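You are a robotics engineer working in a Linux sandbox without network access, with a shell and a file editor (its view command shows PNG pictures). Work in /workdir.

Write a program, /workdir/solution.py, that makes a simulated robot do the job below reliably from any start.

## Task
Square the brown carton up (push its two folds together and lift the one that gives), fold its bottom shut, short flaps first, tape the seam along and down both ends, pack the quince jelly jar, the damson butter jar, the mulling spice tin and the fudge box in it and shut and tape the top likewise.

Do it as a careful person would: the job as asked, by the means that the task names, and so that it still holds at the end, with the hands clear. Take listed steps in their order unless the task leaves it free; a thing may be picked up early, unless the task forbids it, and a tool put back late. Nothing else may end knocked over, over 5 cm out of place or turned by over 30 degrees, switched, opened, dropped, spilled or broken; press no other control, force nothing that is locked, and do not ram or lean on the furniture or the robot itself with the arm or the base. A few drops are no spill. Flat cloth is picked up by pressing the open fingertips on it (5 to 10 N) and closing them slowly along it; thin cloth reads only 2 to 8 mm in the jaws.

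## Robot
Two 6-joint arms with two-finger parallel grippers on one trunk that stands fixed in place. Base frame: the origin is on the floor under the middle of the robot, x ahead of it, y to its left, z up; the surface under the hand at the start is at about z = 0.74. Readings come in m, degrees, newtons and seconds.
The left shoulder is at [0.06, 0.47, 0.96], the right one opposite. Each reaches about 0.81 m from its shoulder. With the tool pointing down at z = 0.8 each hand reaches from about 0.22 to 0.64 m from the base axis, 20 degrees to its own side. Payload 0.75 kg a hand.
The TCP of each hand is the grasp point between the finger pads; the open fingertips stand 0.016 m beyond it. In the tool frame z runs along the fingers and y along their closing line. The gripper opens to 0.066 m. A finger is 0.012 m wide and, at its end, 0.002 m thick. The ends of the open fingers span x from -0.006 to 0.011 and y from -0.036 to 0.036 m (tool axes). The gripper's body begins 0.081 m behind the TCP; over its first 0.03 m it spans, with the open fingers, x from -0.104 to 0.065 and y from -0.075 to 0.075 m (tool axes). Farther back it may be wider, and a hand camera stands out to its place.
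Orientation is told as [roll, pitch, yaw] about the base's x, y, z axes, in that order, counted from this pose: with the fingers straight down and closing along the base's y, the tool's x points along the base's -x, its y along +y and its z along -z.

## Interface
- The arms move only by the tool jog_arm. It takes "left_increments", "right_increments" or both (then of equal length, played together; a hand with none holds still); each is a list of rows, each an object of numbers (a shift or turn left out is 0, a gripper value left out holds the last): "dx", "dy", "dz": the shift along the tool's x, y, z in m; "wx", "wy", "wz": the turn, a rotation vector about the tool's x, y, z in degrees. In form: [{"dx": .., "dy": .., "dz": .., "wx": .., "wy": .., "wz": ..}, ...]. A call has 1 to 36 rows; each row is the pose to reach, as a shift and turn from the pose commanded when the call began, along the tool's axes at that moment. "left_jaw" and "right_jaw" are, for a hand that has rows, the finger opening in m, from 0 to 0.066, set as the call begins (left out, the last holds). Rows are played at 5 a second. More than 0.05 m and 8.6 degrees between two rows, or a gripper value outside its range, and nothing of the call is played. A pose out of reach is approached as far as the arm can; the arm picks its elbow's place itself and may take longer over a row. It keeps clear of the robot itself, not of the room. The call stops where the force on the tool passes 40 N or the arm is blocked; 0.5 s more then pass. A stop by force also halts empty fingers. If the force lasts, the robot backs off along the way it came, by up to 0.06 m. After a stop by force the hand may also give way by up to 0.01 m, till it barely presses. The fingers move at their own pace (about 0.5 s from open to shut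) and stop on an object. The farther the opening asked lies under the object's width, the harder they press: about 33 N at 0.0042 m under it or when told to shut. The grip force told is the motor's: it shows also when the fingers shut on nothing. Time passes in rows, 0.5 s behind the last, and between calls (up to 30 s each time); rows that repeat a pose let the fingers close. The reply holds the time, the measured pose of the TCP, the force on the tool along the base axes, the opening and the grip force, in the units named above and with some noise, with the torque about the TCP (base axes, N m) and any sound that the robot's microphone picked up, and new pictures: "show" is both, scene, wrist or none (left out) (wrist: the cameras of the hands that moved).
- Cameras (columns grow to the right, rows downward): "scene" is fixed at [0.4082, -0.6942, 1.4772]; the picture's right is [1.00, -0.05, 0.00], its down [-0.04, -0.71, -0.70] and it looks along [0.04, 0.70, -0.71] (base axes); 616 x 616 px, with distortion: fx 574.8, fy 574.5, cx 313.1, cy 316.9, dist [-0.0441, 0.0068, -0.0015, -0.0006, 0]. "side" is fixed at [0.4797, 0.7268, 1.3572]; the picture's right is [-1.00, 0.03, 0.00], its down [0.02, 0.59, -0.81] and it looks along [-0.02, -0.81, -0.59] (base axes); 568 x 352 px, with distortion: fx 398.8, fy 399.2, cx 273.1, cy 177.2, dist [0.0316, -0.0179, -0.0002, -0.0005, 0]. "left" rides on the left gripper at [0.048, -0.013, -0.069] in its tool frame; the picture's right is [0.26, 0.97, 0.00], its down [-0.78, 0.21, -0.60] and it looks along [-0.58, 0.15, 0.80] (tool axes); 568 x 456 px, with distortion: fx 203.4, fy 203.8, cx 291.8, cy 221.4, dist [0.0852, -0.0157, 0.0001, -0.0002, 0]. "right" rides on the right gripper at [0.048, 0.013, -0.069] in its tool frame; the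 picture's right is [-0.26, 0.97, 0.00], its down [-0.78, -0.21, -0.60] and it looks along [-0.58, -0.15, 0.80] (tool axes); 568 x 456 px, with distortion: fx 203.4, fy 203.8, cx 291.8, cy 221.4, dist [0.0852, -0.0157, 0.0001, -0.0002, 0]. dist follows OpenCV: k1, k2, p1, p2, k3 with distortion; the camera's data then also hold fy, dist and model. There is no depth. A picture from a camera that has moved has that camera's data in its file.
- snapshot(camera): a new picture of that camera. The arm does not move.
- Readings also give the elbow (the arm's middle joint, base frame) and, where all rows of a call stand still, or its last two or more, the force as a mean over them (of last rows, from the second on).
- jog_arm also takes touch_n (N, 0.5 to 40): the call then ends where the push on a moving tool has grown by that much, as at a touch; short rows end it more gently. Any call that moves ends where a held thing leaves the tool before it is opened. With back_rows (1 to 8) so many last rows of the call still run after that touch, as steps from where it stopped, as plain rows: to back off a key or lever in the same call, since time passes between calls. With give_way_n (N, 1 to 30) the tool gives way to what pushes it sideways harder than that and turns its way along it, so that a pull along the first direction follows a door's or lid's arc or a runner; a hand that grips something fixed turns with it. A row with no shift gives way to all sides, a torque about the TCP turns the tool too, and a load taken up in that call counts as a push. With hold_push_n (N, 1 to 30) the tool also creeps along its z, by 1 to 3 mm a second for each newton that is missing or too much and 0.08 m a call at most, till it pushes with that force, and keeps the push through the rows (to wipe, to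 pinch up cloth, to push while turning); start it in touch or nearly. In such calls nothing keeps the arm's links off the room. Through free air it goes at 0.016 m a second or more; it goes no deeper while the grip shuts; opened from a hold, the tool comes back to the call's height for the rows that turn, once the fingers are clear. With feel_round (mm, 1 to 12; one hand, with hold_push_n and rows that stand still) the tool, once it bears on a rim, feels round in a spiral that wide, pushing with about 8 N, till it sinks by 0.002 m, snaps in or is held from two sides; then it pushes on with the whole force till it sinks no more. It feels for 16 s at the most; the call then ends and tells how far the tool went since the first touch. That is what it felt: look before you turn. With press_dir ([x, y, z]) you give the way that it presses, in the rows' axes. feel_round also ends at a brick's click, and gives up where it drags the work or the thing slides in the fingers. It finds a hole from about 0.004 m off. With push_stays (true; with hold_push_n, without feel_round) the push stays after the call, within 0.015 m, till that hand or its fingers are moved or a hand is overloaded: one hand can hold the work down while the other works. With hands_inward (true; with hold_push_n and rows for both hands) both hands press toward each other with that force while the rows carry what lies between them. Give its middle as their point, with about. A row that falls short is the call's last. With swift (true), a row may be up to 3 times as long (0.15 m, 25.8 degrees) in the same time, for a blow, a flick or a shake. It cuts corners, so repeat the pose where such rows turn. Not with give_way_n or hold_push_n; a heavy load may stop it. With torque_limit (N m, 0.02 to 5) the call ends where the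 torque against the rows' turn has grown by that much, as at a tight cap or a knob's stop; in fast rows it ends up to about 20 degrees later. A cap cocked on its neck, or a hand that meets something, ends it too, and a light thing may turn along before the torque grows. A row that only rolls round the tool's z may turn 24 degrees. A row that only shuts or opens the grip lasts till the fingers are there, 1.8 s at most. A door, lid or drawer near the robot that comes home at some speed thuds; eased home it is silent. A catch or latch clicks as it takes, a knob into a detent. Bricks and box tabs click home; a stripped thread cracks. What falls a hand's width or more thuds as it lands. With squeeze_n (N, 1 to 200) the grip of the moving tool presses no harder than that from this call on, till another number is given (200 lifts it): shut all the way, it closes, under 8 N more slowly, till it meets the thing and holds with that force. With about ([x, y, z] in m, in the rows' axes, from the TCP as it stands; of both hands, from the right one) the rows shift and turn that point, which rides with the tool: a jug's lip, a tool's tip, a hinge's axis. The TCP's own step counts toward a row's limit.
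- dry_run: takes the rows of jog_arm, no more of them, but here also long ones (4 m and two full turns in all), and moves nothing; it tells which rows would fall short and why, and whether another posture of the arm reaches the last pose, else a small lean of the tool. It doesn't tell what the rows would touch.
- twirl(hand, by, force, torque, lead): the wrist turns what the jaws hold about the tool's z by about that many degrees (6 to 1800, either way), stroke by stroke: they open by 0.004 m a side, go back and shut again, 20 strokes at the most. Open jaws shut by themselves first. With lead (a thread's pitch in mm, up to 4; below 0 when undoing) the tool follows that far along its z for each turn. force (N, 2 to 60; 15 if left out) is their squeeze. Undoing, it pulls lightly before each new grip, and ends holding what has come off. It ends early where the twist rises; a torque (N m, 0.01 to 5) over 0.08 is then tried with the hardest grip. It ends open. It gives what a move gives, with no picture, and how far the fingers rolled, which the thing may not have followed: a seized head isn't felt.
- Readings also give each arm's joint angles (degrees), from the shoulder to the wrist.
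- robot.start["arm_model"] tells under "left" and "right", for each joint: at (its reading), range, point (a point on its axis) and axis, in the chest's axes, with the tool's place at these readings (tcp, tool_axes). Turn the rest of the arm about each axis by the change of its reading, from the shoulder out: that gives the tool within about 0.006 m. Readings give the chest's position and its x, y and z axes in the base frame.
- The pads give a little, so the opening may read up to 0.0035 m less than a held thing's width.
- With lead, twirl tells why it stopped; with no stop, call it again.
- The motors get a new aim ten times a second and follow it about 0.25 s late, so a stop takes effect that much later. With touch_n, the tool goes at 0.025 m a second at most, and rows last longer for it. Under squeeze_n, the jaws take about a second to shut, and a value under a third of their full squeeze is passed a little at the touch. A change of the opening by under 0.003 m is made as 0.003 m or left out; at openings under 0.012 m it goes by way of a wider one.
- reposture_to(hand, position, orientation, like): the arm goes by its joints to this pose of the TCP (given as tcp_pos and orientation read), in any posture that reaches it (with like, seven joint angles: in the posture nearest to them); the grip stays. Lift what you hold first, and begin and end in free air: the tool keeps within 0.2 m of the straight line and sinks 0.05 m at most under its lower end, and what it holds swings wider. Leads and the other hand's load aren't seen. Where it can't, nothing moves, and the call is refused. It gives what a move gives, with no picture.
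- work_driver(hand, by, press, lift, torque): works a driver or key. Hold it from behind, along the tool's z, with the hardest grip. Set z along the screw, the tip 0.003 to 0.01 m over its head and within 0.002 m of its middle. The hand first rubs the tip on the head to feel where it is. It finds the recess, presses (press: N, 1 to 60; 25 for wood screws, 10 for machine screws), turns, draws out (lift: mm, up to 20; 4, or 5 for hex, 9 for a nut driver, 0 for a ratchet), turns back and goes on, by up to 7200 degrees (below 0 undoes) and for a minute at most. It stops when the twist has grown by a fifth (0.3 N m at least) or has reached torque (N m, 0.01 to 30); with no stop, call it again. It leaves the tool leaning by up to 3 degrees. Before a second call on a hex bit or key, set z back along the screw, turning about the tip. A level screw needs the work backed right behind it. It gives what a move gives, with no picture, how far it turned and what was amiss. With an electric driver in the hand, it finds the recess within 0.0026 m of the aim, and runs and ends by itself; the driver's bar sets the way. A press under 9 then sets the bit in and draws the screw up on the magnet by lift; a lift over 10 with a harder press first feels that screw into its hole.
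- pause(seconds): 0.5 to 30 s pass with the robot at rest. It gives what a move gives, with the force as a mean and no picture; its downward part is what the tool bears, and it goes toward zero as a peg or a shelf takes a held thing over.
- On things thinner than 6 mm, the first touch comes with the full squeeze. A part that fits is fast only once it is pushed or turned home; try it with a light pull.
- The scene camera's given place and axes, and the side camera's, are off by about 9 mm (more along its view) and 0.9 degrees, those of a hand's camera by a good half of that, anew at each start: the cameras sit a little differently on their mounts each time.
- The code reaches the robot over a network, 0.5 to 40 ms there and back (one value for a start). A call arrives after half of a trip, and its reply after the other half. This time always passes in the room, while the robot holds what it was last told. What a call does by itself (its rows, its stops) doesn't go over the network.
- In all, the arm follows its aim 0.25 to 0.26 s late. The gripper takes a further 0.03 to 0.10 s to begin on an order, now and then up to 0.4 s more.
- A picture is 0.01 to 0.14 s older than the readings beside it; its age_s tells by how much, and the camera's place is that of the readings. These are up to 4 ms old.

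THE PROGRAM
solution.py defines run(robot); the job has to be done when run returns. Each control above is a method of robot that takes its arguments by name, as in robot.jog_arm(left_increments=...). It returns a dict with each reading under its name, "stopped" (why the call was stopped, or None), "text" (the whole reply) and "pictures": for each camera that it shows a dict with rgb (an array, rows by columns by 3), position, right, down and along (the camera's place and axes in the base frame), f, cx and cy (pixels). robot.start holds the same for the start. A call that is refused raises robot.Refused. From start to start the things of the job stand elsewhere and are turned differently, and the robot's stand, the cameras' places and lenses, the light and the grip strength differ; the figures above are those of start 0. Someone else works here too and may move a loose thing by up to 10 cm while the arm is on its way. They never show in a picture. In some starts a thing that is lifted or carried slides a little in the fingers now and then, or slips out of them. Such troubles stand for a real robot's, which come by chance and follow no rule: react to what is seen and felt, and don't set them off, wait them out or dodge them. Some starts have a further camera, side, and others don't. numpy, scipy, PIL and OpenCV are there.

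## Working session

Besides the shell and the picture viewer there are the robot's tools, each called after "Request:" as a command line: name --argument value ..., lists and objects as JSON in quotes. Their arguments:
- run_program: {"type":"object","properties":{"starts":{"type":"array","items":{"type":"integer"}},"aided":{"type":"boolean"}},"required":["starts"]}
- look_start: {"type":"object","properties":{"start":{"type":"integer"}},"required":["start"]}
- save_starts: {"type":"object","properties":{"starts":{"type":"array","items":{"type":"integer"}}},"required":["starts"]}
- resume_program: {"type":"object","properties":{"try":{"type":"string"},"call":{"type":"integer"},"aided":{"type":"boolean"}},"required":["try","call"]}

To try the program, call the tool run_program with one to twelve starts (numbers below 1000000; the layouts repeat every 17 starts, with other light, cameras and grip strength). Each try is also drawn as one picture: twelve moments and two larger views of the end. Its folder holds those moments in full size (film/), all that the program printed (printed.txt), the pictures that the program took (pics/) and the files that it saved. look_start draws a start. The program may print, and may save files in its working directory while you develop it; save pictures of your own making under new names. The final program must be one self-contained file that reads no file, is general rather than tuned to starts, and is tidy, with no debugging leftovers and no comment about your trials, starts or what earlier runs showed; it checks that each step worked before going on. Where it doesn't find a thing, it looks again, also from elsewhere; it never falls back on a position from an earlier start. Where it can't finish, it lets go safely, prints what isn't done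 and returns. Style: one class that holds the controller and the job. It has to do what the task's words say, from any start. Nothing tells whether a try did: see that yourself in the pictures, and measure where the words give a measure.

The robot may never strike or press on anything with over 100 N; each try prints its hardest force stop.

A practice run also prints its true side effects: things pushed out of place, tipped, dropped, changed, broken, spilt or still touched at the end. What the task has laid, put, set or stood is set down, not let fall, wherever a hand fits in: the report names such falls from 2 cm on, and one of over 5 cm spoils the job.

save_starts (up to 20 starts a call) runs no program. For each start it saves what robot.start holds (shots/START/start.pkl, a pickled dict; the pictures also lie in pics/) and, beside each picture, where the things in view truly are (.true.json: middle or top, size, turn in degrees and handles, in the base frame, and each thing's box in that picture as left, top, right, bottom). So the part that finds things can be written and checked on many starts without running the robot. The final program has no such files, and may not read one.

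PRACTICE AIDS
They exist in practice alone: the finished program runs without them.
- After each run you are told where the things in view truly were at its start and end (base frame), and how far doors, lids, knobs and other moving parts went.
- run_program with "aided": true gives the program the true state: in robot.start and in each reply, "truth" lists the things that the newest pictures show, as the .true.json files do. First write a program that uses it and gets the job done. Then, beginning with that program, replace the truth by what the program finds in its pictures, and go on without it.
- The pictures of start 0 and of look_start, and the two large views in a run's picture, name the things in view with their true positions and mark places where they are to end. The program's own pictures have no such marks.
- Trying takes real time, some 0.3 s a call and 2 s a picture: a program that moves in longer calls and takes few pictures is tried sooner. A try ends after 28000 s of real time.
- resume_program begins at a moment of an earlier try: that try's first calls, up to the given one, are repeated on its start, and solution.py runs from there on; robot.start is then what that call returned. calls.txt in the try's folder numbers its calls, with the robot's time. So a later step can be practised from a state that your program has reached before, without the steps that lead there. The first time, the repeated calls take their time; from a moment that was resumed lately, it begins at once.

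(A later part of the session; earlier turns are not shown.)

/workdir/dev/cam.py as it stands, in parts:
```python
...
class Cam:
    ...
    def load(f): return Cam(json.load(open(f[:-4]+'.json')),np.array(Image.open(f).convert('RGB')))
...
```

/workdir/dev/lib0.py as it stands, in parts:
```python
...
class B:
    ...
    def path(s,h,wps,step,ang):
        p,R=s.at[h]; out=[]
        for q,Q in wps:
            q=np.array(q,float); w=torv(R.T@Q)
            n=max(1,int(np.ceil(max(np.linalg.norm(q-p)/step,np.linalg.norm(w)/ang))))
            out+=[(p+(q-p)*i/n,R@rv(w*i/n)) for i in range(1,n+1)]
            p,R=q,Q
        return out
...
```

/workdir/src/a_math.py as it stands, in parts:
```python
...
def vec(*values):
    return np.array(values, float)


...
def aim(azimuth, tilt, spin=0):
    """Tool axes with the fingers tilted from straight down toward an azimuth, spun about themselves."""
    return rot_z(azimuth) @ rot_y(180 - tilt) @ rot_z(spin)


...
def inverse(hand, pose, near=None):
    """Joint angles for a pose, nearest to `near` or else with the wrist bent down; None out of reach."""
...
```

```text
truly, parts that move: brown carton left bottom flap turns from 90 (shut) to 0 (open) degrees: 0 at the start, 0 to 0 on the way, 0 at the end; brown carton front bottom flap turns from 90 (shut) to 0 (open) degrees: 0 at the start, 0 to 0 on the way, 0 at the end; brown carton left wall turns from 90 (shut) to 0 (open) degrees: 2 at the start, 2 to 2 on the way, 2 at the end; brown carton left top flap turns from 90 (shut) to 0 (open) degrees: 0 at the start, 0 to 0 on the way, 0 at the end; brown carton front top flap turns from 90 (shut) to 0 (open) degrees: 0 at the start, 0 to 0 on the way, 0 at the end; brown carton back bottom flap turns from 90 (shut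) to 0 (open) degrees: 0 at the start, 0 to 0 on the way, 0 at the end; brown carton back wall turns from 90 (shut) to 0 (open) degrees: 178 at the start, 178 to 178 on the way, 178 at the end; brown carton right bottom flap turns from 90 (shut) to 0 (open) degrees: -0 at the start, -0 to -0 on the way, -0 at the end

start 6: the program ran to its end; ended at 11 s after 17 calls; force stops 0; side effects: none; picture: runs/037_start6/film.png
truly, at the start (base frame, m): brown carton middle [0.37, -0.14, 0.742], turned -90.0 degrees; quince jelly jar middle [0.354, 0.187, 0.784], turned -173.0 degrees; brown carton inside top [0.325, -0.14, 0.818], turned -90.0 degrees; damson butter jar middle [0.264, 0.185, 0.784], turned -173.0 degrees; mulling spice tin middle [0.352, 0.287, 0.773], turned 173.0 degrees; fudge box middle [0.262, 0.285, 0.766], turned -176.0 degrees; brown carton left wall middle [0.37, -0.105, 0.748], turned to 2.0 degrees (shut 90.0, open 0.0); brown carton left top flap middle [0.455, -0.105, 0.748], turned to 0.0 degrees (shut 90.0, open 0.0); brown carton front top flap middle [0.459, -0.14, 0.742], turned to 0.0 degrees (shut 90.0, open 0.0); brown carton left bottom flap middle [0.285, -0.105, 0.748], turned to 0.0 degrees (shut 90.0, open 0.0); brown carton front bottom flap middle [0.281, -0.14, 0.742], turned to 0.0 degrees (shut 90.0, open 0.0); brown carton back wall middle [0.37, -0.29, 0.751], turned to 178.0 degrees (shut 90.0, open 0.0); brown carton back top flap middle [0.459, -0.29, 0.751], turned to 0.0 degrees (shut 90.0, open 0.0); brown carton back bottom flap middle [0.281, -0.29, 0.751], turned to 0.0 degrees (shut 90.0, open 0.0); brown carton right wall middle [0.37, -0.325, 0.744], turned to 2.0 degrees (shut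 90.0, open 0.0); brown carton right top flap middle [0.455, -0.325, 0.744], turned to -0.0 degrees (shut 90.0, open 0.0)
truly, at the end (base frame, m): brown carton middle [0.37, -0.14, 0.742], turned -90.0 degrees; quince jelly jar middle [0.354, 0.187, 0.784], turned -173.0 degrees; brown carton inside top [0.325, -0.14, 0.818], turned -90.0 degrees; damson butter jar middle [0.264, 0.185, 0.784], turned -173.0 degrees; mulling spice tin middle [0.352, 0.287, 0.773], turned 173.0 degrees; fudge box middle [0.262, 0.285, 0.766], turned -176.0 degrees; brown carton left wall middle [0.37, -0.105, 0.748], turned to 2.0 degrees (shut 90.0, open 0.0); brown carton right wall middle [0.37, -0.325, 0.744], turned to 2.0 degrees (shut 90.0, open 0.0); brown carton left bottom flap middle [0.285, -0.105, 0.748], turned to 0.0 degrees (shut 90.0, open 0.0); brown carton right bottom flap middle [0.285, -0.325, 0.744], turned to -0.0 degrees (shut 90.0, open 0.0); brown carton back wall middle [0.37, -0.29, 0.751], turned to 178.0 degrees (shut 90.0, open 0.0); brown carton front bottom flap middle [0.281, -0.14, 0.742], turned to 0.0 degrees (shut 90.0, open 0.0); brown carton back bottom flap middle [0.281, -0.29, 0.751], turned to 0.0 degrees (shut 90.0, open 0.0); brown carton right top flap middle [0.455, -0.325, 0.744], turned to -0.0 degrees (shut 90.0, open 0.0); brown carton left top flap middle [0.455, -0.105, 0.748], turned to 0.0 degrees (shut 90.0, open 0.0); brown carton back top flap middle [0.459, -0.29, 0.751], turned to 0.0 degrees (shut 90.0, open 0.0)
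truly, parts that move: brown carton left wall turns from 90 (shut) to 0 (open) degrees: 2 at the start, 2 to 2 on the way, 2 at the end; brown carton left top flap turns from 90 (shut) to 0 (open) degrees: 0 at the start, 0 to 0 on the way, 0 at the end; brown carton front top flap turns from 90 (shut) to 0 (open) degrees: 0 at the start, 0 to 0 on the way, 0 at the end; brown carton left bottom flap turns from 90 (shut) to 0 (open) degrees: 0 at the start, 0 to 0 on the way, 0 at the end; brown carton front bottom flap turns from 90 (shut) to 0 (open) degrees: 0 at the start, 0 to 0 on the way, 0 at the end; brown carton back wall turns from 90 (shut) to 0 (open) degrees: 178 at the start, 178 to 178 on the way, 178 at the end; brown carton back top flap turns from 90 (shut) to 0 (open) degrees: 0 at the start, 0 to 0 on the way, 0 at the end; brown carton back bottom flap turns from 90 (shut) to 0 (open) degrees: 0 at the start, 0 to 0 on the way, 0 at the end

start 8: the program ran to its end; ended at 10 s after 17 calls; force stops 0; side effects: none; picture: runs/037_start8/film.png
truly, at the start (base frame, m): brown carton middle [0.42, -0.14, 0.742], turned -90.0 degrees; quince jelly jar middle [0.514, 0.244, 0.784], turned -85.0 degrees; brown carton inside top [0.375, -0.14, 0.818], turned -90.0 degrees; damson butter jar middle [0.512, 0.154, 0.784], turned -85.0 degrees; mulling spice tin middle [0.414, 0.246, 0.773], turned -99.0 degrees; fudge box middle [0.412, 0.156, 0.766], turned -88.0 degrees; brown carton left wall middle [0.42, -0.105, 0.748], turned to 2.0 degrees (shut 90.0, open 0.0); brown carton left bottom flap middle [0.335, -0.105, 0.748], turned to 0.0 degrees (shut 90.0, open 0.0); brown carton front bottom flap middle [0.331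, -0.14, 0.742], turned to 0.0 degrees (shut 90.0, open 0.0); brown carton back wall middle [0.42, -0.29, 0.751], turned to 178.0 degrees (shut 90.0, open 0.0); brown carton back bottom flap middle [0.331, -0.29, 0.751], turned to 0.0 degrees (shut 90.0, open 0.0); brown carton left top flap middle [0.505, -0.105, 0.748], turned to 0.0 degrees (shut 90.0, open 0.0); brown carton front top flap middle [0.509, -0.14, 0.742], turned to 0.0 degrees (shut 90.0, open 0.0); brown carton right wall middle [0.42, -0.325, 0.744], turned to 2.0 degrees (shut 90.0, open 0.0); brown carton right bottom flap middle [0.335, -0.325, 0.744], turned to -0.0 degrees (shut 90.0, open 0.0); brown carton back top flap middle [0.509, -0.29, 0.751], turned to 0.0 degrees (shut 90.0, open 0.0)
truly, at the end (base frame, m): brown carton middle [0.42, -0.14, 0.742], turned -90.0 degrees; quince jelly jar middle [0.514, 0.244, 0.784], turned -85.0 degrees; brown carton inside top [0.375, -0.14, 0.818], turned -90.0 degrees; damson butter jar middle [0.512, 0.154, 0.784], turned -85.0 degrees; mulling spice tin middle [0.414, 0.246, 0.773], turned -99.0 degrees; fudge box middle [0.412, 0.156, 0.766], turned -88.0 degrees; brown carton right wall middle [0.42, -0.325, 0.744], turned to 2.0 degrees (shut 90.0, open 0.0); brown carton left wall middle [0.42, -0.105, 0.748], turned to 2.0 degrees (shut 90.0, open 0.0); brown carton right bottom flap middle [0.335, -0.325, 0.744], turned to -0.0 degrees (shut 90.0, open 0.0); brown carton left bottom flap middle [0.335, -0.105, 0.748], turned to 0.0 degrees (shut 90.0, open 0.0); brown carton back wall middle [0.42, -0.29, 0.751], turned to 178.0 degrees (shut 90.0, open 0.0); brown carton back bottom flap middle [0.331, -0.29, 0.751], turned to 0.0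 degrees (shut 90.0, open 0.0); brown carton left top flap middle [0.505, -0.105, 0.748], turned to 0.0 degrees (shut 90.0, open 0.0); brown carton right top flap middle [0.505, -0.325, 0.744], turned to -0.0 degrees (shut 90.0, open 0.0); brown carton front bottom flap middle [0.331, -0.14, 0.742], turned to 0.0 degrees (shut 90.0, open 0.0); brown carton back top flap middle [0.509, -0.29, 0.751], turned to 0.0 degrees (shut 90.0, open 0.0)
truly, parts that move: brown carton left wall turns from 90 (shut) to 0 (open) degrees: 2 at the start, 2 to 2 on the way, 2 at the end; brown carton left bottom flap turns from 90 (shut) to 0 (open) degrees: 0 at the start, 0 to 0 on the way, 0 at the end; brown carton front bottom flap turns from 90 (shut) to 0 (open) degrees: 0 at the start, 0 to 0 on the way, 0 at the end; brown carton back wall turns from 90 (shut) to 0 (open) degrees: 178 at the start, 178 to 178 on the way, 178 at the end; brown carton back bottom flap turns from 90 (shut) to 0 (open) degrees: 0 at the start, 0 to 0 on the way, 0 at the end; brown carton left top flap turns from 90 (shut) to 0 (open) degrees: 0 at the start, 0 to 0 on the way, 0 at the end; brown carton front top flap turns from 90 (shut) to 0 (open) degrees: 0 at the start, 0 to 0 on the way, 0 at the end; brown carton right wall turns from 90 (shut) to 0 (open) degrees: 2 at the start, 2 to 2 on the way, 2 at the end

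start 9: the program ran to its end; ended at 12 s after 19 calls; force stops 0; side effects: none; picture: runs/037_start9/film.png
truly, at the start (base frame, m): brown carton middle [0.37, -0.19, 0.742], turned -90.0 degrees; quince jelly jar middle [0.327, 0.146, 0.784], turned 99.0 degrees; brown carton inside top [0.325, -0.19, 0.818], turned -90.0 degrees; damson butter jar middle [0.322, 0.236, 0.784], turned 99.0 degrees; mulling spice tin middle [0.427, 0.152, 0.773], turned 85.0 degrees; fudge box middle [0.422, 0.242, 0.766], turned 96.0 degrees; brown carton left wall middle [0.37, -0.155, 0.748], turned to 2.0 degrees (shut 90.0, open 0.0); brown carton left bottom flap middle [0.285, -0.155, 0.748], turned to 0.0 degrees (shut 90.0, open 0.0); brown carton front bottom flap middle [0.281, -0.19, 0.742], turned to 0.0 degrees (shut 90.0, open 0.0); brown carton left top flap middle [0.455, -0.155, 0.748], turned to 0.0 degrees (shut 90.0, open 0.0); brown carton front top flap middle [0.459, -0.19, 0.742], turned to 0.0 degrees (shut 90.0, open 0.0); preserves board middle [0.375, 0.194, 0.744], turned 93.0 degrees; brown carton back wall middle [0.37, -0.34, 0.751], turned to 178.0 degrees (shut 90.0, open 0.0); brown carton back bottom flap middle [0.281, -0.34, 0.751], turned to 0.0 degrees (shut 90.0, open 0.0); brown carton back top flap middle [0.459, -0.34, 0.751], turned to 0.0 degrees (shut 90.0, open 0.0); brown carton right wall middle [0.37, -0.375, 0.744], turned to 2.0 degrees (shut 90.0, open 0.0)
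truly, at the end (base frame, m): brown carton middle [0.37, -0.19, 0.742], turned -90.0 degrees; quince jelly jar middle [0.327, 0.146, 0.784], turned 99.0 degrees; brown carton inside top [0.325, -0.19, 0.818], turned -90.0 degrees; damson butter jar middle [0.322, 0.236, 0.784], turned 99.0 degrees; mulling spice tin middle [0.427, 0.152, 0.773], turned 85.0 degrees; fudge box middle [0.422, 0.242, 0.766], turned 96.0 degrees; brown carton right wall middle [0.37, -0.375, 0.744], turned to 2.0 degrees (shut 90.0, open 0.0); brown carton left wall middle [0.37, -0.155, 0.748], turned to 2.0 degrees (shut 90.0, open 0.0); brown carton left bottom flap middle [0.285, -0.155, 0.748], turned to 0.0 degrees (shut 90.0, open 0.0); brown carton right bottom flap middle [0.285, -0.375, 0.744], turned to -0.0 degrees (shut 90.0, open 0.0); brown carton back wall middle [0.37, -0.34, 0.751], turned to 178.0 degrees (shut 90.0, open 0.0); brown carton back bottom flap middle [0.281, -0.34, 0.751], turned to 0.0 degrees (shut 90.0, open 0.0); brown carton front bottom flap middle [0.281, -0.19, 0.742], turned to 0.0 degrees (shut 90.0, open 0.0); brown carton right top flap middle [0.455, -0.375, 0.744], turned to -0.0 degrees (shut 90.0, open 0.0); brown carton left top flap middle [0.455, -0.155, 0.748], turned to 0.0 degrees (shut 90.0, open 0.0); red tape gun middle [0.412, -0.628, 0.769], turned 17.0 degrees
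truly, parts that move: brown carton left wall turns from 90 (shut) to 0 (open) degrees: 2 at the start, 2 to 2 on the way, 2 at the end; brown carton left bottom flap turns from 90 (shut) to 0 (open) degrees: 0 at the start, 0 to 0 on the way, 0 at the end; brown carton front bottom flap turns from 90 (shut) to 0 (open) degrees: 0 at the start, 0 to 0 on the way, 0 at the end; brown carton left top flap turns from 90 (shut) to 0 (open) degrees: 0 at the start, 0 to 0 on the way, 0 at the end; brown carton front top flap turns from 90 (shut) to 0 (open) degrees: 0 at the start, 0 to 0 on the way, 0 at the end; brown carton back wall turns from 90 (shut) to 0 (open) degrees: 178 at the start, 178 to 178 on the way, 178 at the end; brown carton back bottom flap turns from 90 (shut) to 0 (open) degrees: 0 at the start, 0 to 0 on the way, 0 at the end; brown carton back top flap turns from 90 (shut) to 0 (open) degrees: 0 at the start, 0 to 0 on the way, 0 at the end

start 12: the program ran to its end; ended at 13 s after 19 calls; force stops 0; side effects: none; picture: runs/037_start12/film.png
truly, at the start (base frame, m): brown carton middle [0.37, -0.19, 0.742], turned -90.0 degrees; quince jelly jar middle [0.354, 0.142, 0.784], turned 107.0 degrees; brown carton inside top [0.325, -0.19, 0.818], turned -90.0 degrees; damson butter jar middle [0.336, 0.23, 0.784], turned 107.0 degrees; mulling spice tin middle [0.452, 0.161, 0.773], turned 93.0 degrees; fudge box middle [0.434, 0.25, 0.766], turned 104.0 degrees; brown carton left bottom flap middle [0.285, -0.155, 0.748], turned to 0.0 degrees (shut 90.0, open 0.0); brown carton left wall middle [0.37, -0.155, 0.748], turned to 2.0 degrees (shut 90.0, open 0.0); brown carton front bottom flap middle [0.281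, -0.19, 0.742], turned to 0.0 degrees (shut 90.0, open 0.0); brown carton left top flap middle [0.455, -0.155, 0.748], turned to 0.0 degrees (shut 90.0, open 0.0); brown carton front top flap middle [0.459, -0.19, 0.742], turned to 0.0 degrees (shut 90.0, open 0.0); brown carton back bottom flap middle [0.281, -0.34, 0.751], turned to 0.0 degrees (shut 90.0, open 0.0); brown carton back wall middle [0.37, -0.34, 0.751], turned to 178.0 degrees (shut 90.0, open 0.0); preserves board middle [0.394, 0.196, 0.744], turned 101.0 degrees; brown carton back top flap middle [0.459, -0.34, 0.751], turned to 0.0 degrees (shut 90.0, open 0.0); carton leaflet middle [0.695, -0.234, 0.873], turned -98.0 degrees
truly, at the end (base frame, m): brown carton middle [0.37, -0.19, 0.742], turned -90.0 degrees; quince jelly jar middle [0.354, 0.142, 0.784], turned 107.0 degrees; brown carton inside top [0.325, -0.19, 0.818], turned -90.0 degrees; damson butter jar middle [0.336, 0.23, 0.784], turned 107.0 degrees; mulling spice tin middle [0.452, 0.161, 0.773], turned 93.0 degrees; fudge box middle [0.434, 0.25, 0.766], turned 104.0 degrees; brown carton right wall middle [0.37, -0.375, 0.744], turned to 2.0 degrees (shut 90.0, open 0.0); brown carton left wall middle [0.37, -0.155, 0.748], turned to 2.0 degrees (shut 90.0, open 0.0); brown carton left bottom flap middle [0.285, -0.155, 0.748], turned to 0.0 degrees (shut 90.0, open 0.0); brown carton right bottom flap middle [0.285, -0.375, 0.744], turned to -0.0 degrees (shut 90.0, open 0.0); brown carton back wall middle [0.37, -0.34, 0.751], turned to 178.0 degrees (shut 90.0, open 0.0); brown carton front bottom flap middle [0.281, -0.19, 0.742], turned to 0.0 degrees (shut 90.0, open 0.0); red tape gun middle [0.395, -0.602, 0.769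], turned -9.0 degrees; brown carton right top flap middle [0.455, -0.375, 0.744], turned to -0.0 degrees (shut 90.0, open 0.0); brown carton back bottom flap middle [0.281, -0.34, 0.751], turned to 0.0 degrees (shut 90.0, open 0.0); brown carton left top flap middle [0.455, -0.155, 0.748], turned to 0.0 degrees (shut 90.0, open 0.0)
truly, parts that move: brown carton left bottom flap turns from 90 (shut) to 0 (open) degrees: 0 at the start, 0 to 0 on the way, 0 at the end; brown carton left wall turns from 90 (shut) to 0 (open) degrees: 2 at the start, 2 to 2 on the way, 2 at the end; brown carton front bottom flap turns from 90 (shut) to 0 (open) degrees: 0 at the start, 0 to 0 on the way, 0 at the end; brown carton left top flap turns from 90 (shut) to 0 (open) degrees: 0 at the start, 0 to 0 on the way, 0 at the end; brown carton front top flap turns from 90 (shut) to 0 (open) degrees: 0 at the start, 0 to 0 on the way, 0 at the end; brown carton back bottom flap turns from 90 (shut) to 0 (open) degrees: 0 at the start, 0 to 0 on the way, 0 at the end; brown carton back wall turns from 90 (shut) to 0 (open) degrees: 178 at the start, 178 to 178 on the way, 178 at the end; brown carton back top flap turns from 90 (shut) to 0 (open) degrees: 0 at the start, 0 to 0 on the way, 0 at the end

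start 13: the program ran to its end; ended at 80 s after 90 calls; force stops 0; side effects: none; picture: runs/037_start13/film.png
truly, at the start (base frame, m): brown carton middle [0.37, -0.24, 0.742], turned -90.0 degrees; quince jelly jar middle [0.508, 0.187, 0.784], turned -89.0 degrees; brown carton inside top [0.325, -0.24, 0.818], turned -90.0 degrees; damson butter jar middle [0.5, 0.097, 0.784], turned -89.0 degrees; mulling spice tin middle [0.409, 0.196, 0.773], turned -103.0 degrees; fudge box middle [0.401, 0.106, 0.766], turned -92.0 degrees; preserves board middle [0.454, 0.146, 0.744], turned -95.0 degrees; brown carton left wall middle [0.37, -0.205, 0.748], turned to 2.0 degrees (shut 90.0, open 0.0); brown carton left bottom flap middle [0.285, -0.205, 0.748], turned to 0.0 degrees (shut 90.0, open 0.0); brown carton front bottom flap middle [0.281, -0.24, 0.742], turned to 0.0 degrees (shut 90.0, open 0.0); brown carton left top flap middle [0.455, -0.205, 0.748], turned to 0.0 degrees (shut 90.0, open 0.0); brown carton front top flap middle [0.459, -0.24, 0.742], turned to 0.0 degrees (shut 90.0, open 0.0); brown carton back wall middle [0.37, -0.39, 0.751], turned to 178.0 degrees (shut 90.0, open 0.0); brown carton back bottom flap middle [0.281, -0.39, 0.751], turned to 0.0 degrees (shut 90.0, open 0.0); brown carton back top flap middle [0.459, -0.39, 0.751], turned to 0.0 degrees (shut 90.0, open 0.0); carton leaflet middle [0.636, -0.181, 0.873], turned -89.0 degrees
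truly, at the end (base frame, m): brown carton middle [0.363, -0.224, 0.742], turned -91.0 degrees; quince jelly jar middle [0.508, 0.187, 0.784], turned -89.0 degrees; brown carton inside top [0.318, -0.223, 0.818], turned -91.0 degrees; damson butter jar middle [0.5, 0.097, 0.784], turned -89.0 degrees; mulling spice tin middle [0.409, 0.196, 0.773], turned -103.0 degrees; fudge box middle [0.401, 0.106, 0.766], turned -92.0 degrees; brown carton left wall middle [0.364, -0.189, 0.748], turned to 2.0 degrees (shut 90.0, open 0.0); brown carton right wall middle [0.358, -0.409, 0.744], turned to 2.0 degrees (shut 90.0, open 0.0); brown carton left bottom flap middle [0.279, -0.187, 0.748], turned to -0.1 degrees (shut 90.0, open 0.0); brown carton right bottom flap middle [0.273, -0.407, 0.745], turned to 0.3 degrees (shut 90.0, open 0.0); brown carton back wall middle [0.359, -0.374, 0.751], turned to 178.0 degrees (shut 90.0, open 0.0); brown carton right top flap middle [0.443, -0.411, 0.744], turned to -0.0 degrees (shut 90.0, open 0.0); brown carton left top flap middle [0.448, -0.191, 0.748], turned to 0.1 degrees (shut 90.0, open 0.0); brown carton back bottom flap middle [0.27, -0.372, 0.751], turned to 0.1 degrees (shut 90.0, open 0.0); brown carton front bottom flap middle [0.274, -0.222, 0.742], turned to 0.5 degrees (shut 90.0, open 0.0); brown carton back top flap middle [0.448, -0.376, 0.751], turned to 0.2 degrees (shut 90.0, open 0.0)
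truly, parts that move: brown carton left wall turns from 90 (shut) to 0 (open) degrees: 2 at the start, 2 to 2 on the way, 2 at the end; brown carton left bottom flap turns from 90 (shut) to 0 (open) degrees: 0 at the start, -0.1 to 0 on the way, -0.1 at the end; brown carton front bottom flap turns from 90 (shut) to 0 (open) degrees: 0 at the start, 0 to 0.5 on the way, 0.5 at the end; brown carton left top flap turns from 90 (shut) to 0 (open) degrees: 0 at the start, 0 to 0.1 on the way, 0.1 at the end; brown carton front top flap turns from 90 (shut) to 0 (open) degrees: 0 at the start, 0 to 0.1 on the way, 0 at the end; brown carton back wall turns from 90 (shut) to 0 (open) degrees: 178 at the start, 178 to 178 on the way, 178 at the end; brown carton back bottom flap turns from 90 (shut) to 0 (open) degrees: 0 at the start, 0 to 0.1 on the way, 0.1 at the end; brown carton back top flap turns from 90 (shut) to 0 (open) degrees: 0 at the start, 0 to 0.2 on the way, 0.2 at the end

start 15: the program ran to its end; ended at 59 s after 58 calls; force stops 0; side effects: none; picture: runs/037_start15/film.png
truly, at the start (base frame, m): brown carton middle [0.37, -0.09, 0.742], turned -90.0 degrees; quince jelly jar middle [0.442, 0.271, 0.784], turned 91.0 degrees; brown carton inside top [0.325, -0.09, 0.818], turned -90.0 degrees; damson butter jar middle [0.45, 0.36, 0.784], turned 91.0 degrees; mulling spice tin middle [0.542, 0.262, 0.773], turned 77.0 degrees; fudge box middle [0.55, 0.351, 0.766], turned 88.0 degrees; brown carton left bottom flap middle [0.285, -0.055, 0.748], turned to 0.0 degrees (shut 90.0, open 0.0); brown carton front bottom flap middle [0.281, -0.09, 0.742], turned to 0.0 degrees (shut 90.0, open 0.0); preserves board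 middle [0.496, 0.311, 0.744], turned 85.0 degrees; brown carton left wall middle [0.37, -0.055, 0.748], turned to 2.0 degrees (shut 90.0, open 0.0); brown carton left top flap middle [0.455, -0.055, 0.748], turned to 0.0 degrees (shut 90.0, open 0.0); brown carton back bottom flap middle [0.281, -0.24, 0.751], turned to 0.0 degrees (shut 90.0, open 0.0); brown carton front top flap middle [0.459, -0.09, 0.742], turned to 0.0 degrees (shut 90.0, open 0.0); brown carton back wall middle [0.37, -0.24, 0.751], turned to 178.0 degrees (shut 90.0, open 0.0); brown carton right bottom flap middle [0.285, -0.275, 0.744], turned to -0.0 degrees (shut 90.0, open 0.0); brown carton right wall middle [0.37, -0.275, 0.744], turned to 2.0 degrees (shut 90.0, open 0.0)
truly, at the end (base frame, m): brown carton middle [0.366, -0.08, 0.742], turned -90.0 degrees; quince jelly jar middle [0.442, 0.271, 0.784], turned 91.0 degrees; brown carton inside top [0.322, -0.081, 0.818], turned -90.0 degrees; damson butter jar middle [0.45, 0.36, 0.784], turned 91.0 degrees; mulling spice tin middle [0.542, 0.262, 0.773], turned 77.0 degrees; fudge box middle [0.55, 0.351, 0.766], turned 88.0 degrees; brown carton left wall middle [0.366, -0.045, 0.748], turned to 2.0 degrees (shut 90.0, open 0.0); brown carton left bottom flap middle [0.281, -0.046, 0.748], turned to 0.2 degrees (shut 90.0, open 0.0); brown carton right wall middle [0.368, -0.266, 0.744], turned to 2.0 degrees (shut 90.0, open 0.0); brown carton right bottom flap middle [0.283, -0.266, 0.744], turned to 0.2 degrees (shut 90.0, open 0.0); brown carton front bottom flap middle [0.278, -0.081, 0.742], turned to 0.2 degrees (shut 90.0, open 0.0); brown carton left top flap middle [0.451, -0.045, 0.748], turned to 0.1 degrees (shut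 90.0, open 0.0); brown carton back wall middle [0.367, -0.23, 0.751], turned to 178.0 degrees (shut 90.0, open 0.0); brown carton right top flap middle [0.453, -0.265, 0.744], turned to 0.0 degrees (shut 90.0, open 0.0); brown carton back bottom flap middle [0.279, -0.231, 0.751], turned to 0.1 degrees (shut 90.0, open 0.0); brown carton front top flap middle [0.455, -0.08, 0.742], turned to 0.1 degrees (shut 90.0, open 0.0)
truly, parts that move: brown carton left bottom flap turns from 90 (shut) to 0 (open) degrees: 0 at the start, 0 to 0.2 on the way, 0.2 at the end; brown carton front bottom flap turns from 90 (shut) to 0 (open) degrees: 0 at the start, 0 to 0.2 on the way, 0.2 at the end; brown carton left wall turns from 90 (shut) to 0 (open) degrees: 2 at the start, 2 to 10.7 on the way, 2 at the end; brown carton left top flap turns from 90 (shut) to 0 (open) degrees: 0 at the start, 0 to 0.1 on the way, 0.1 at the end; brown carton back bottom flap turns from 90 (shut) to 0 (open) degrees: 0 at the start, 0 to 0.1 on the way, 0.1 at the end; brown carton front top flap turns from 90 (shut) to 0 (open) degrees: 0 at the start, 0 to 0.1 on the way, 0.1 at the end; brown carton back wall turns from 90 (shut) to 0 (open) degrees: 178 at the start, 169.3 to 178 on the way, 178 at the end; brown carton right bottom flap turns from 90 (shut) to 0 (open) degrees: -0 at the start, -0 to 0.2 on the way, 0.2 at the end

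start 16: the program ran to its end; ended at 32 s after 43 calls; force stops 0; side effects: none; picture: runs/037_start16/film.png
truly, at the start (base frame, m): brown carton middle [0.37, -0.19, 0.742], turned -90.0 degrees; quince jelly jar middle [0.45, 0.175, 0.784], turned -84.0 degrees; brown carton inside top [0.325, -0.19, 0.818], turned -90.0 degrees; damson butter jar middle [0.45, 0.085, 0.784], turned -84.0 degrees; mulling spice tin middle [0.35, 0.175, 0.773], turned -98.0 degrees; fudge box middle [0.35, 0.085, 0.766], turned -87.0 degrees; preserves board middle [0.4, 0.13, 0.744], turned -90.0 degrees; brown carton left bottom flap middle [0.285, -0.155, 0.748], turned to 0.0 degrees (shut 90.0, open 0.0); brown carton left wall middle [0.37, -0.155, 0.748], turned to 2.0 degrees (shut 90.0, open 0.0); brown carton front bottom flap middle [0.281, -0.19, 0.742], turned to 0.0 degrees (shut 90.0, open 0.0); brown carton left top flap middle [0.455, -0.155, 0.748], turned to 0.0 degrees (shut 90.0, open 0.0); brown carton back bottom flap middle [0.281, -0.34, 0.751], turned to 0.0 degrees (shut 90.0, open 0.0); brown carton back wall middle [0.37, -0.34, 0.751], turned to 178.0 degrees (shut 90.0, open 0.0); brown carton front top flap middle [0.459, -0.19, 0.742], turned to 0.0 degrees (shut 90.0, open 0.0); brown carton right bottom flap middle [0.285, -0.375, 0.744], turned to -0.0 degrees (shut 90.0, open 0.0); brown carton right wall middle [0.37, -0.375, 0.744], turned to 2.0 degrees (shut 90.0, open 0.0)
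truly, at the end (base frame, m): brown carton middle [0.375, -0.136, 0.742], turned -92.0 degrees; quince jelly jar middle [0.45, 0.175, 0.784], turned -84.0 degrees; brown carton inside top [0.33, -0.134, 0.819], turned -92.0 degrees; damson butter jar middle [0.45, 0.085, 0.784], turned -84.0 degrees; mulling spice tin middle [0.35, 0.175, 0.773], turned -98.0 degrees; fudge box middle [0.35, 0.085, 0.766], turned -87.0 degrees; brown carton left wall middle [0.376, -0.1, 0.748], turned to 2.0 degrees (shut 90.0, open 0.0); brown carton right wall middle [0.367, -0.321, 0.744], turned to 2.0 degrees (shut 90.0, open 0.0); brown carton right bottom flap middle [0.282, -0.317, 0.744], turned to 0.0 degrees (shut 90.0, open 0.0); brown carton left bottom flap middle [0.291, -0.097, 0.748], turned to 0.0 degrees (shut 90.0, open 0.0); preserves board middle [0.4, 0.13, 0.744], turned -90.0 degrees; brown carton back wall middle [0.368, -0.285, 0.751], turned to 178.0 degrees (shut 90.0, open 0.0); brown carton left top flap middle [0.461, -0.104, 0.748], turned to 0.0 degrees (shut 90.0, open 0.0); brown carton back bottom flap middle [0.28, -0.282, 0.751], turned to 0.0 degrees (shut 90.0, open 0.0); brown carton right top flap middle [0.452, -0.324, 0.744], turned to 0.0 degrees (shut 90.0, open 0.0); brown carton front bottom flap middle [0.286, -0.132, 0.742], turned to -0.0 degrees (shut 90.0, open 0.0)
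truly, parts that move: brown carton left bottom flap turns from 90 (shut) to 0 (open) degrees: 0 at the start, 0 to 0 on the way, 0 at the end; brown carton left wall turns from 90 (shut) to 0 (open) degrees: 2 at the start, 2 to 2 on the way, 2 at the end; brown carton front bottom flap turns from 90 (shut) to 0 (open) degrees: 0 at the start, 0 to 0 on the way, -0 at the end; brown carton left top flap turns from 90 (shut) to 0 (open) degrees: 0 at the start, 0 to 0 on the way, 0 at the end; brown carton back bottom flap turns from 90 (shut) to 0 (open) degrees: 0 at the start, 0 to 0 on the way, 0 at the end; brown carton back wall turns from 90 (shut) to 0 (open) degrees: 178 at the start, 178 to 178 on the way, 178 at the end; brown carton front top flap turns from 90 (shut) to 0 (open) degrees: 0 at the start, 0 to 0 on the way, -0 at the end; brown carton right bottom flap turns from 90 (shut) to 0 (open) degrees: -0 at the start, -0 to -0 on the way, 0 at the end
```

```bash
cd /workdir/runs; for s in 7 2 5 6 8 9 12 13 15 16; do echo "-- $s $(grep -h '   gun' 037_start$s/out.txt)"; grep -h RES 037_start$s/out.txt; grep -hE "^(Refused|RuntimeError|[A-Za-z]*Error)" 037_start$s/out.txt | cut -c1-200; done
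```

```text
-- 7    gun [0.497, -0.436, 0.769] -11.0 0
RuntimeError: a place is out of the left arm's reach
-- 2 
RES L t41 j0.0 dz0 (0.4) R (0.5) z=0.7413,0.7424 FL=12 [(2.0, 2, -12), (2.0, 4, -13)]
RES L t41 j0.0 dz2 (2.6) R (0.5) z=0.7412,0.7424 FL=4 [(2.0, 2, -12), (2.0, 4, -12)]
RES L t35 j0.066 dz1.5 (0.3) R (0.3) z=0.7612,0.7425 FL=17 [(2.0, 2, -11), (2.0, 4, -11)]
RES L t41 j0.0 dz0 (0.6) R (0.8) z=0.7410,0.7427 FL=9 [(2.0, 2, -21), (2.0, 4, -21)]
-- 5    gun [0.442, -0.509, 0.769] 3.0 0
RuntimeError: a place is out of the left arm's reach
-- 6    gun [0.458, -0.551, 0.769] -23.0 0
RuntimeError: a place is out of the left arm's reach
-- 8    gun [0.494, -0.577, 0.769] -7.0 0
RuntimeError: a place is out of the left arm's reach
-- 9    gun [0.412, -0.628, 0.769] 17.0 0
RuntimeError: a place is out of the left arm's reach
-- 12    gun [0.395, -0.602, 0.769] -9.0 0
RuntimeError: a place is out of the left arm's reach
-- 13    gun [0.43, -0.665, 0.769] -11.0 0
RES L t41 j0.0 dz0 (-0.4) R (0.5) z=0.7374,0.7417 FL=9 [(2.0, 3, -13), (2.0, 5, -13)]
RES L t41 j0.0 dz2 (1.4) R (0.4) z=0.7376,0.7417 FL=6 [(2.0, 2, -13), (2.0, 5, -13)]
RES L t35 j0.066 dz1.5 (-0.7) R (1.2) z=0.7573,0.7417 FL=9 [(2.0, 3, -13), (2.0, 5, -13)]
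RES L t41 j0.0 dz0 (-0.3) R (1.8) z=0.7376,0.7418 FL=12 [(2.0, 3, -21), (2.0, 5, -21)]
-- 15    gun [0.449, -0.495, 0.769] -13.0 0
RES L t41 j0.0 dz0 (0.2) R (1.6) z=0.7462,0.7420 FL=7 [(2.0, 2, -12), (2.0, 4, -11)]
RES L t41 j0.0 dz2 (2.2) R (1.7) z=0.7459,0.7419 FL=8 [(4.9, 0, -14), (10.7, 0, -13)]
RuntimeError: a place is out of the left arm's reach
-- 16    gun [0.449, -0.602, 0.769] -9.0 0
RES L t41 j0.0 dz0 (-3.1) R (0.8) z=0.7562,0.7426 FL=6 [(2.0, 0, -2), (2.0, 0, -1)]
RuntimeError: a place is out of the left arm's reach
```

```bash
cd /workdir/src; cat > guns.json <<'E'
{"0":[0.543,-0.572,-13],"1":[0.472,-0.578,21],"2":[0.53,-0.62,-20],"3":[0.424,-0.631,-7],"4":[0.427,-0.459,17],"5":[0.442,-0.509,3],"6":[0.458,-0.551,-23],"7":[0.497,-0.436,-11],"8":[0.494,-0.577,-7],"9":[0.412,-0.628,17],"10":[0.422,-0.66,-16],"11":[0.445,-0.382,-7],"12":[0.395,-0.602,-9],"13":[0.43,-0.665,-11],"14":[0.525,-0.569,8],"15":[0.449,-0.495,-13],"16":[0.449,-0.602,-9]}
E
cat > /tmp/t.py <<'E'
import sys; sys.path.insert(0,'/workdir'); from solution import *
np.set_printoptions(precision=0,suppress=True,linewidth=200)
for p in ((.37,-.127),(.37,-.08),(.395,-.03),(.37,.073),(.395,.14)):
  for az in (-55,-70,-85):
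    print(p,az,*[ (sp,inverse('left',(vec(*p,.742),aim(az,35,sp)))) for sp in (90,-90,0)],inverse('left',(vec(*p,.76),aim(-86,62))))
E
python3 /tmp/t.py | sed 's/array//g; s/\., */ /g'; python3 -c "
import pickle
L=pickle.load(open('/workdir/runs/037_start2/looks.pkl','rb'))
print([(l['tag'],[k for k in l['T'] if 'gun' in k]) for l in L])"
```

```text
(0.37, -0.127) -55 (90, ([ 64 59 60 -12 27 -72.])) (-90, ([ 64 59 60 -12 27 108.])) (0, ([ 64 59 60 -12 27 18.])) [  54.   58.   75.  110.   30. -130.]
(0.37, -0.127) -70 (90, ([  61 59 60 12 27 -108.])) (-90, ([61 59 60 12 27 72.])) (0, ([ 61 59 60 12 27 -18.])) [  54.   58.   75.  110.   30. -130.]
(0.37, -0.127) -85 (90, ([  58 61 55 27 35 -136.])) (-90, ([58 61 55 27 35 44.])) (0, ([ 58 61 55 27 35 -46.])) [  54.   58.   75.  110.   30. -130.]
(0.37, -0.08) -55 (90, ([ 62 51 77 -13 18 -72.])) (-90, ([ 62 51 77 -13 18 108.])) (0, ([ 62 51 77 -13 18 18.])) [  51.   53.   87.  117.   35. -140.]
(0.37, -0.08) -70 (90, ([  58 51 76 21 19 -119.])) (-90, ([58 51 76 21 19 61.])) (0, ([ 58 51 76 21 19 -29.])) [  51.   53.   87.  117.   35. -140.]
(0.37, -0.08) -85 (90, ([  55 53 72 37 29 -149.])) (-90, ([55 53 72 37 29 31.])) (0, ([ 55 53 72 37 29 -59.])) [  51.   53.   87.  117.   35. -140.]
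(0.395, -0.03) -55 (90, ([ 56 47 86 -4 12 -85.])) (-90, ([56 47 86 -4 12 95.])) (0, ([56 47 86 -4 12 5.])) [  44.   51.   93.  113.   40. -142.]
(0.395, -0.03) -70 (90, ([  53 47 85 36 17 -139.])) (-90, ([53 47 85 36 17 41.])) (0, ([ 53 47 85 36 17 -49.])) [  44.   51.   93.  113.   40. -142.]
(0.395, -0.03) -85 (90, ([  49 49 80 45 28 -162.])) (-90, ([49 49 80 45 28 18.])) (0, ([ 49 49 80 45 28 -72.])) [  44.   51.   93.  113.   40. -142.]
(0.37, 0.073) -55 (90, ([ 51 35 113 140 4 127.])) (-90, ([ 51 35 113 140 4 -53.])) (0, ([  51 35 113 140 4 -143.])) [  35.   43.  115.  116.   50. -157.]
(0.37, 0.073) -70 (90, ([ 46 36 111 87 13 163.])) (-90, ([ 46 36 111 87 13 -17.])) (0, ([  46 36 111 87 13 -107.])) [  35.   43.  115.  116.   50. -157.]
(0.37, 0.073) -85 (90, ([ 42 37 107 70 24 164.])) (-90, ([ 42 37 107 70 24 -16.])) (0, ([  42 37 107 70 24 -106.])) [  35.   43.  115.  116.   50. -157.]
(0.395, 0.14) -55 (90, ([ 41 32 120 127 10 130.])) (-90, ([ 41 32 120 127 10 -50.])) (0, ([  41 32 120 127 10 -140.])) [  24.   42.  117.  106.   54. -157.]
(0.395, 0.14) -70 (90, ([ 36 33 117 91 19 150.])) (-90, ([ 36 33 117 91 19 -30.])) (0, ([  36 33 117 91 19 -120.])) [  24.   42.  117.  106.   54. -157.]
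(0.395, 0.14) -85 (90, ([ 33 35 112 72 29 154.])) (-90, ([ 33 35 112 72 29 -26.])) (0, ([  33 35 112 72 29 -116.])) [  24.   42.  117.  106.   54. -157.]
[('lying', []), ('goods', []), ('gun', [])]
```

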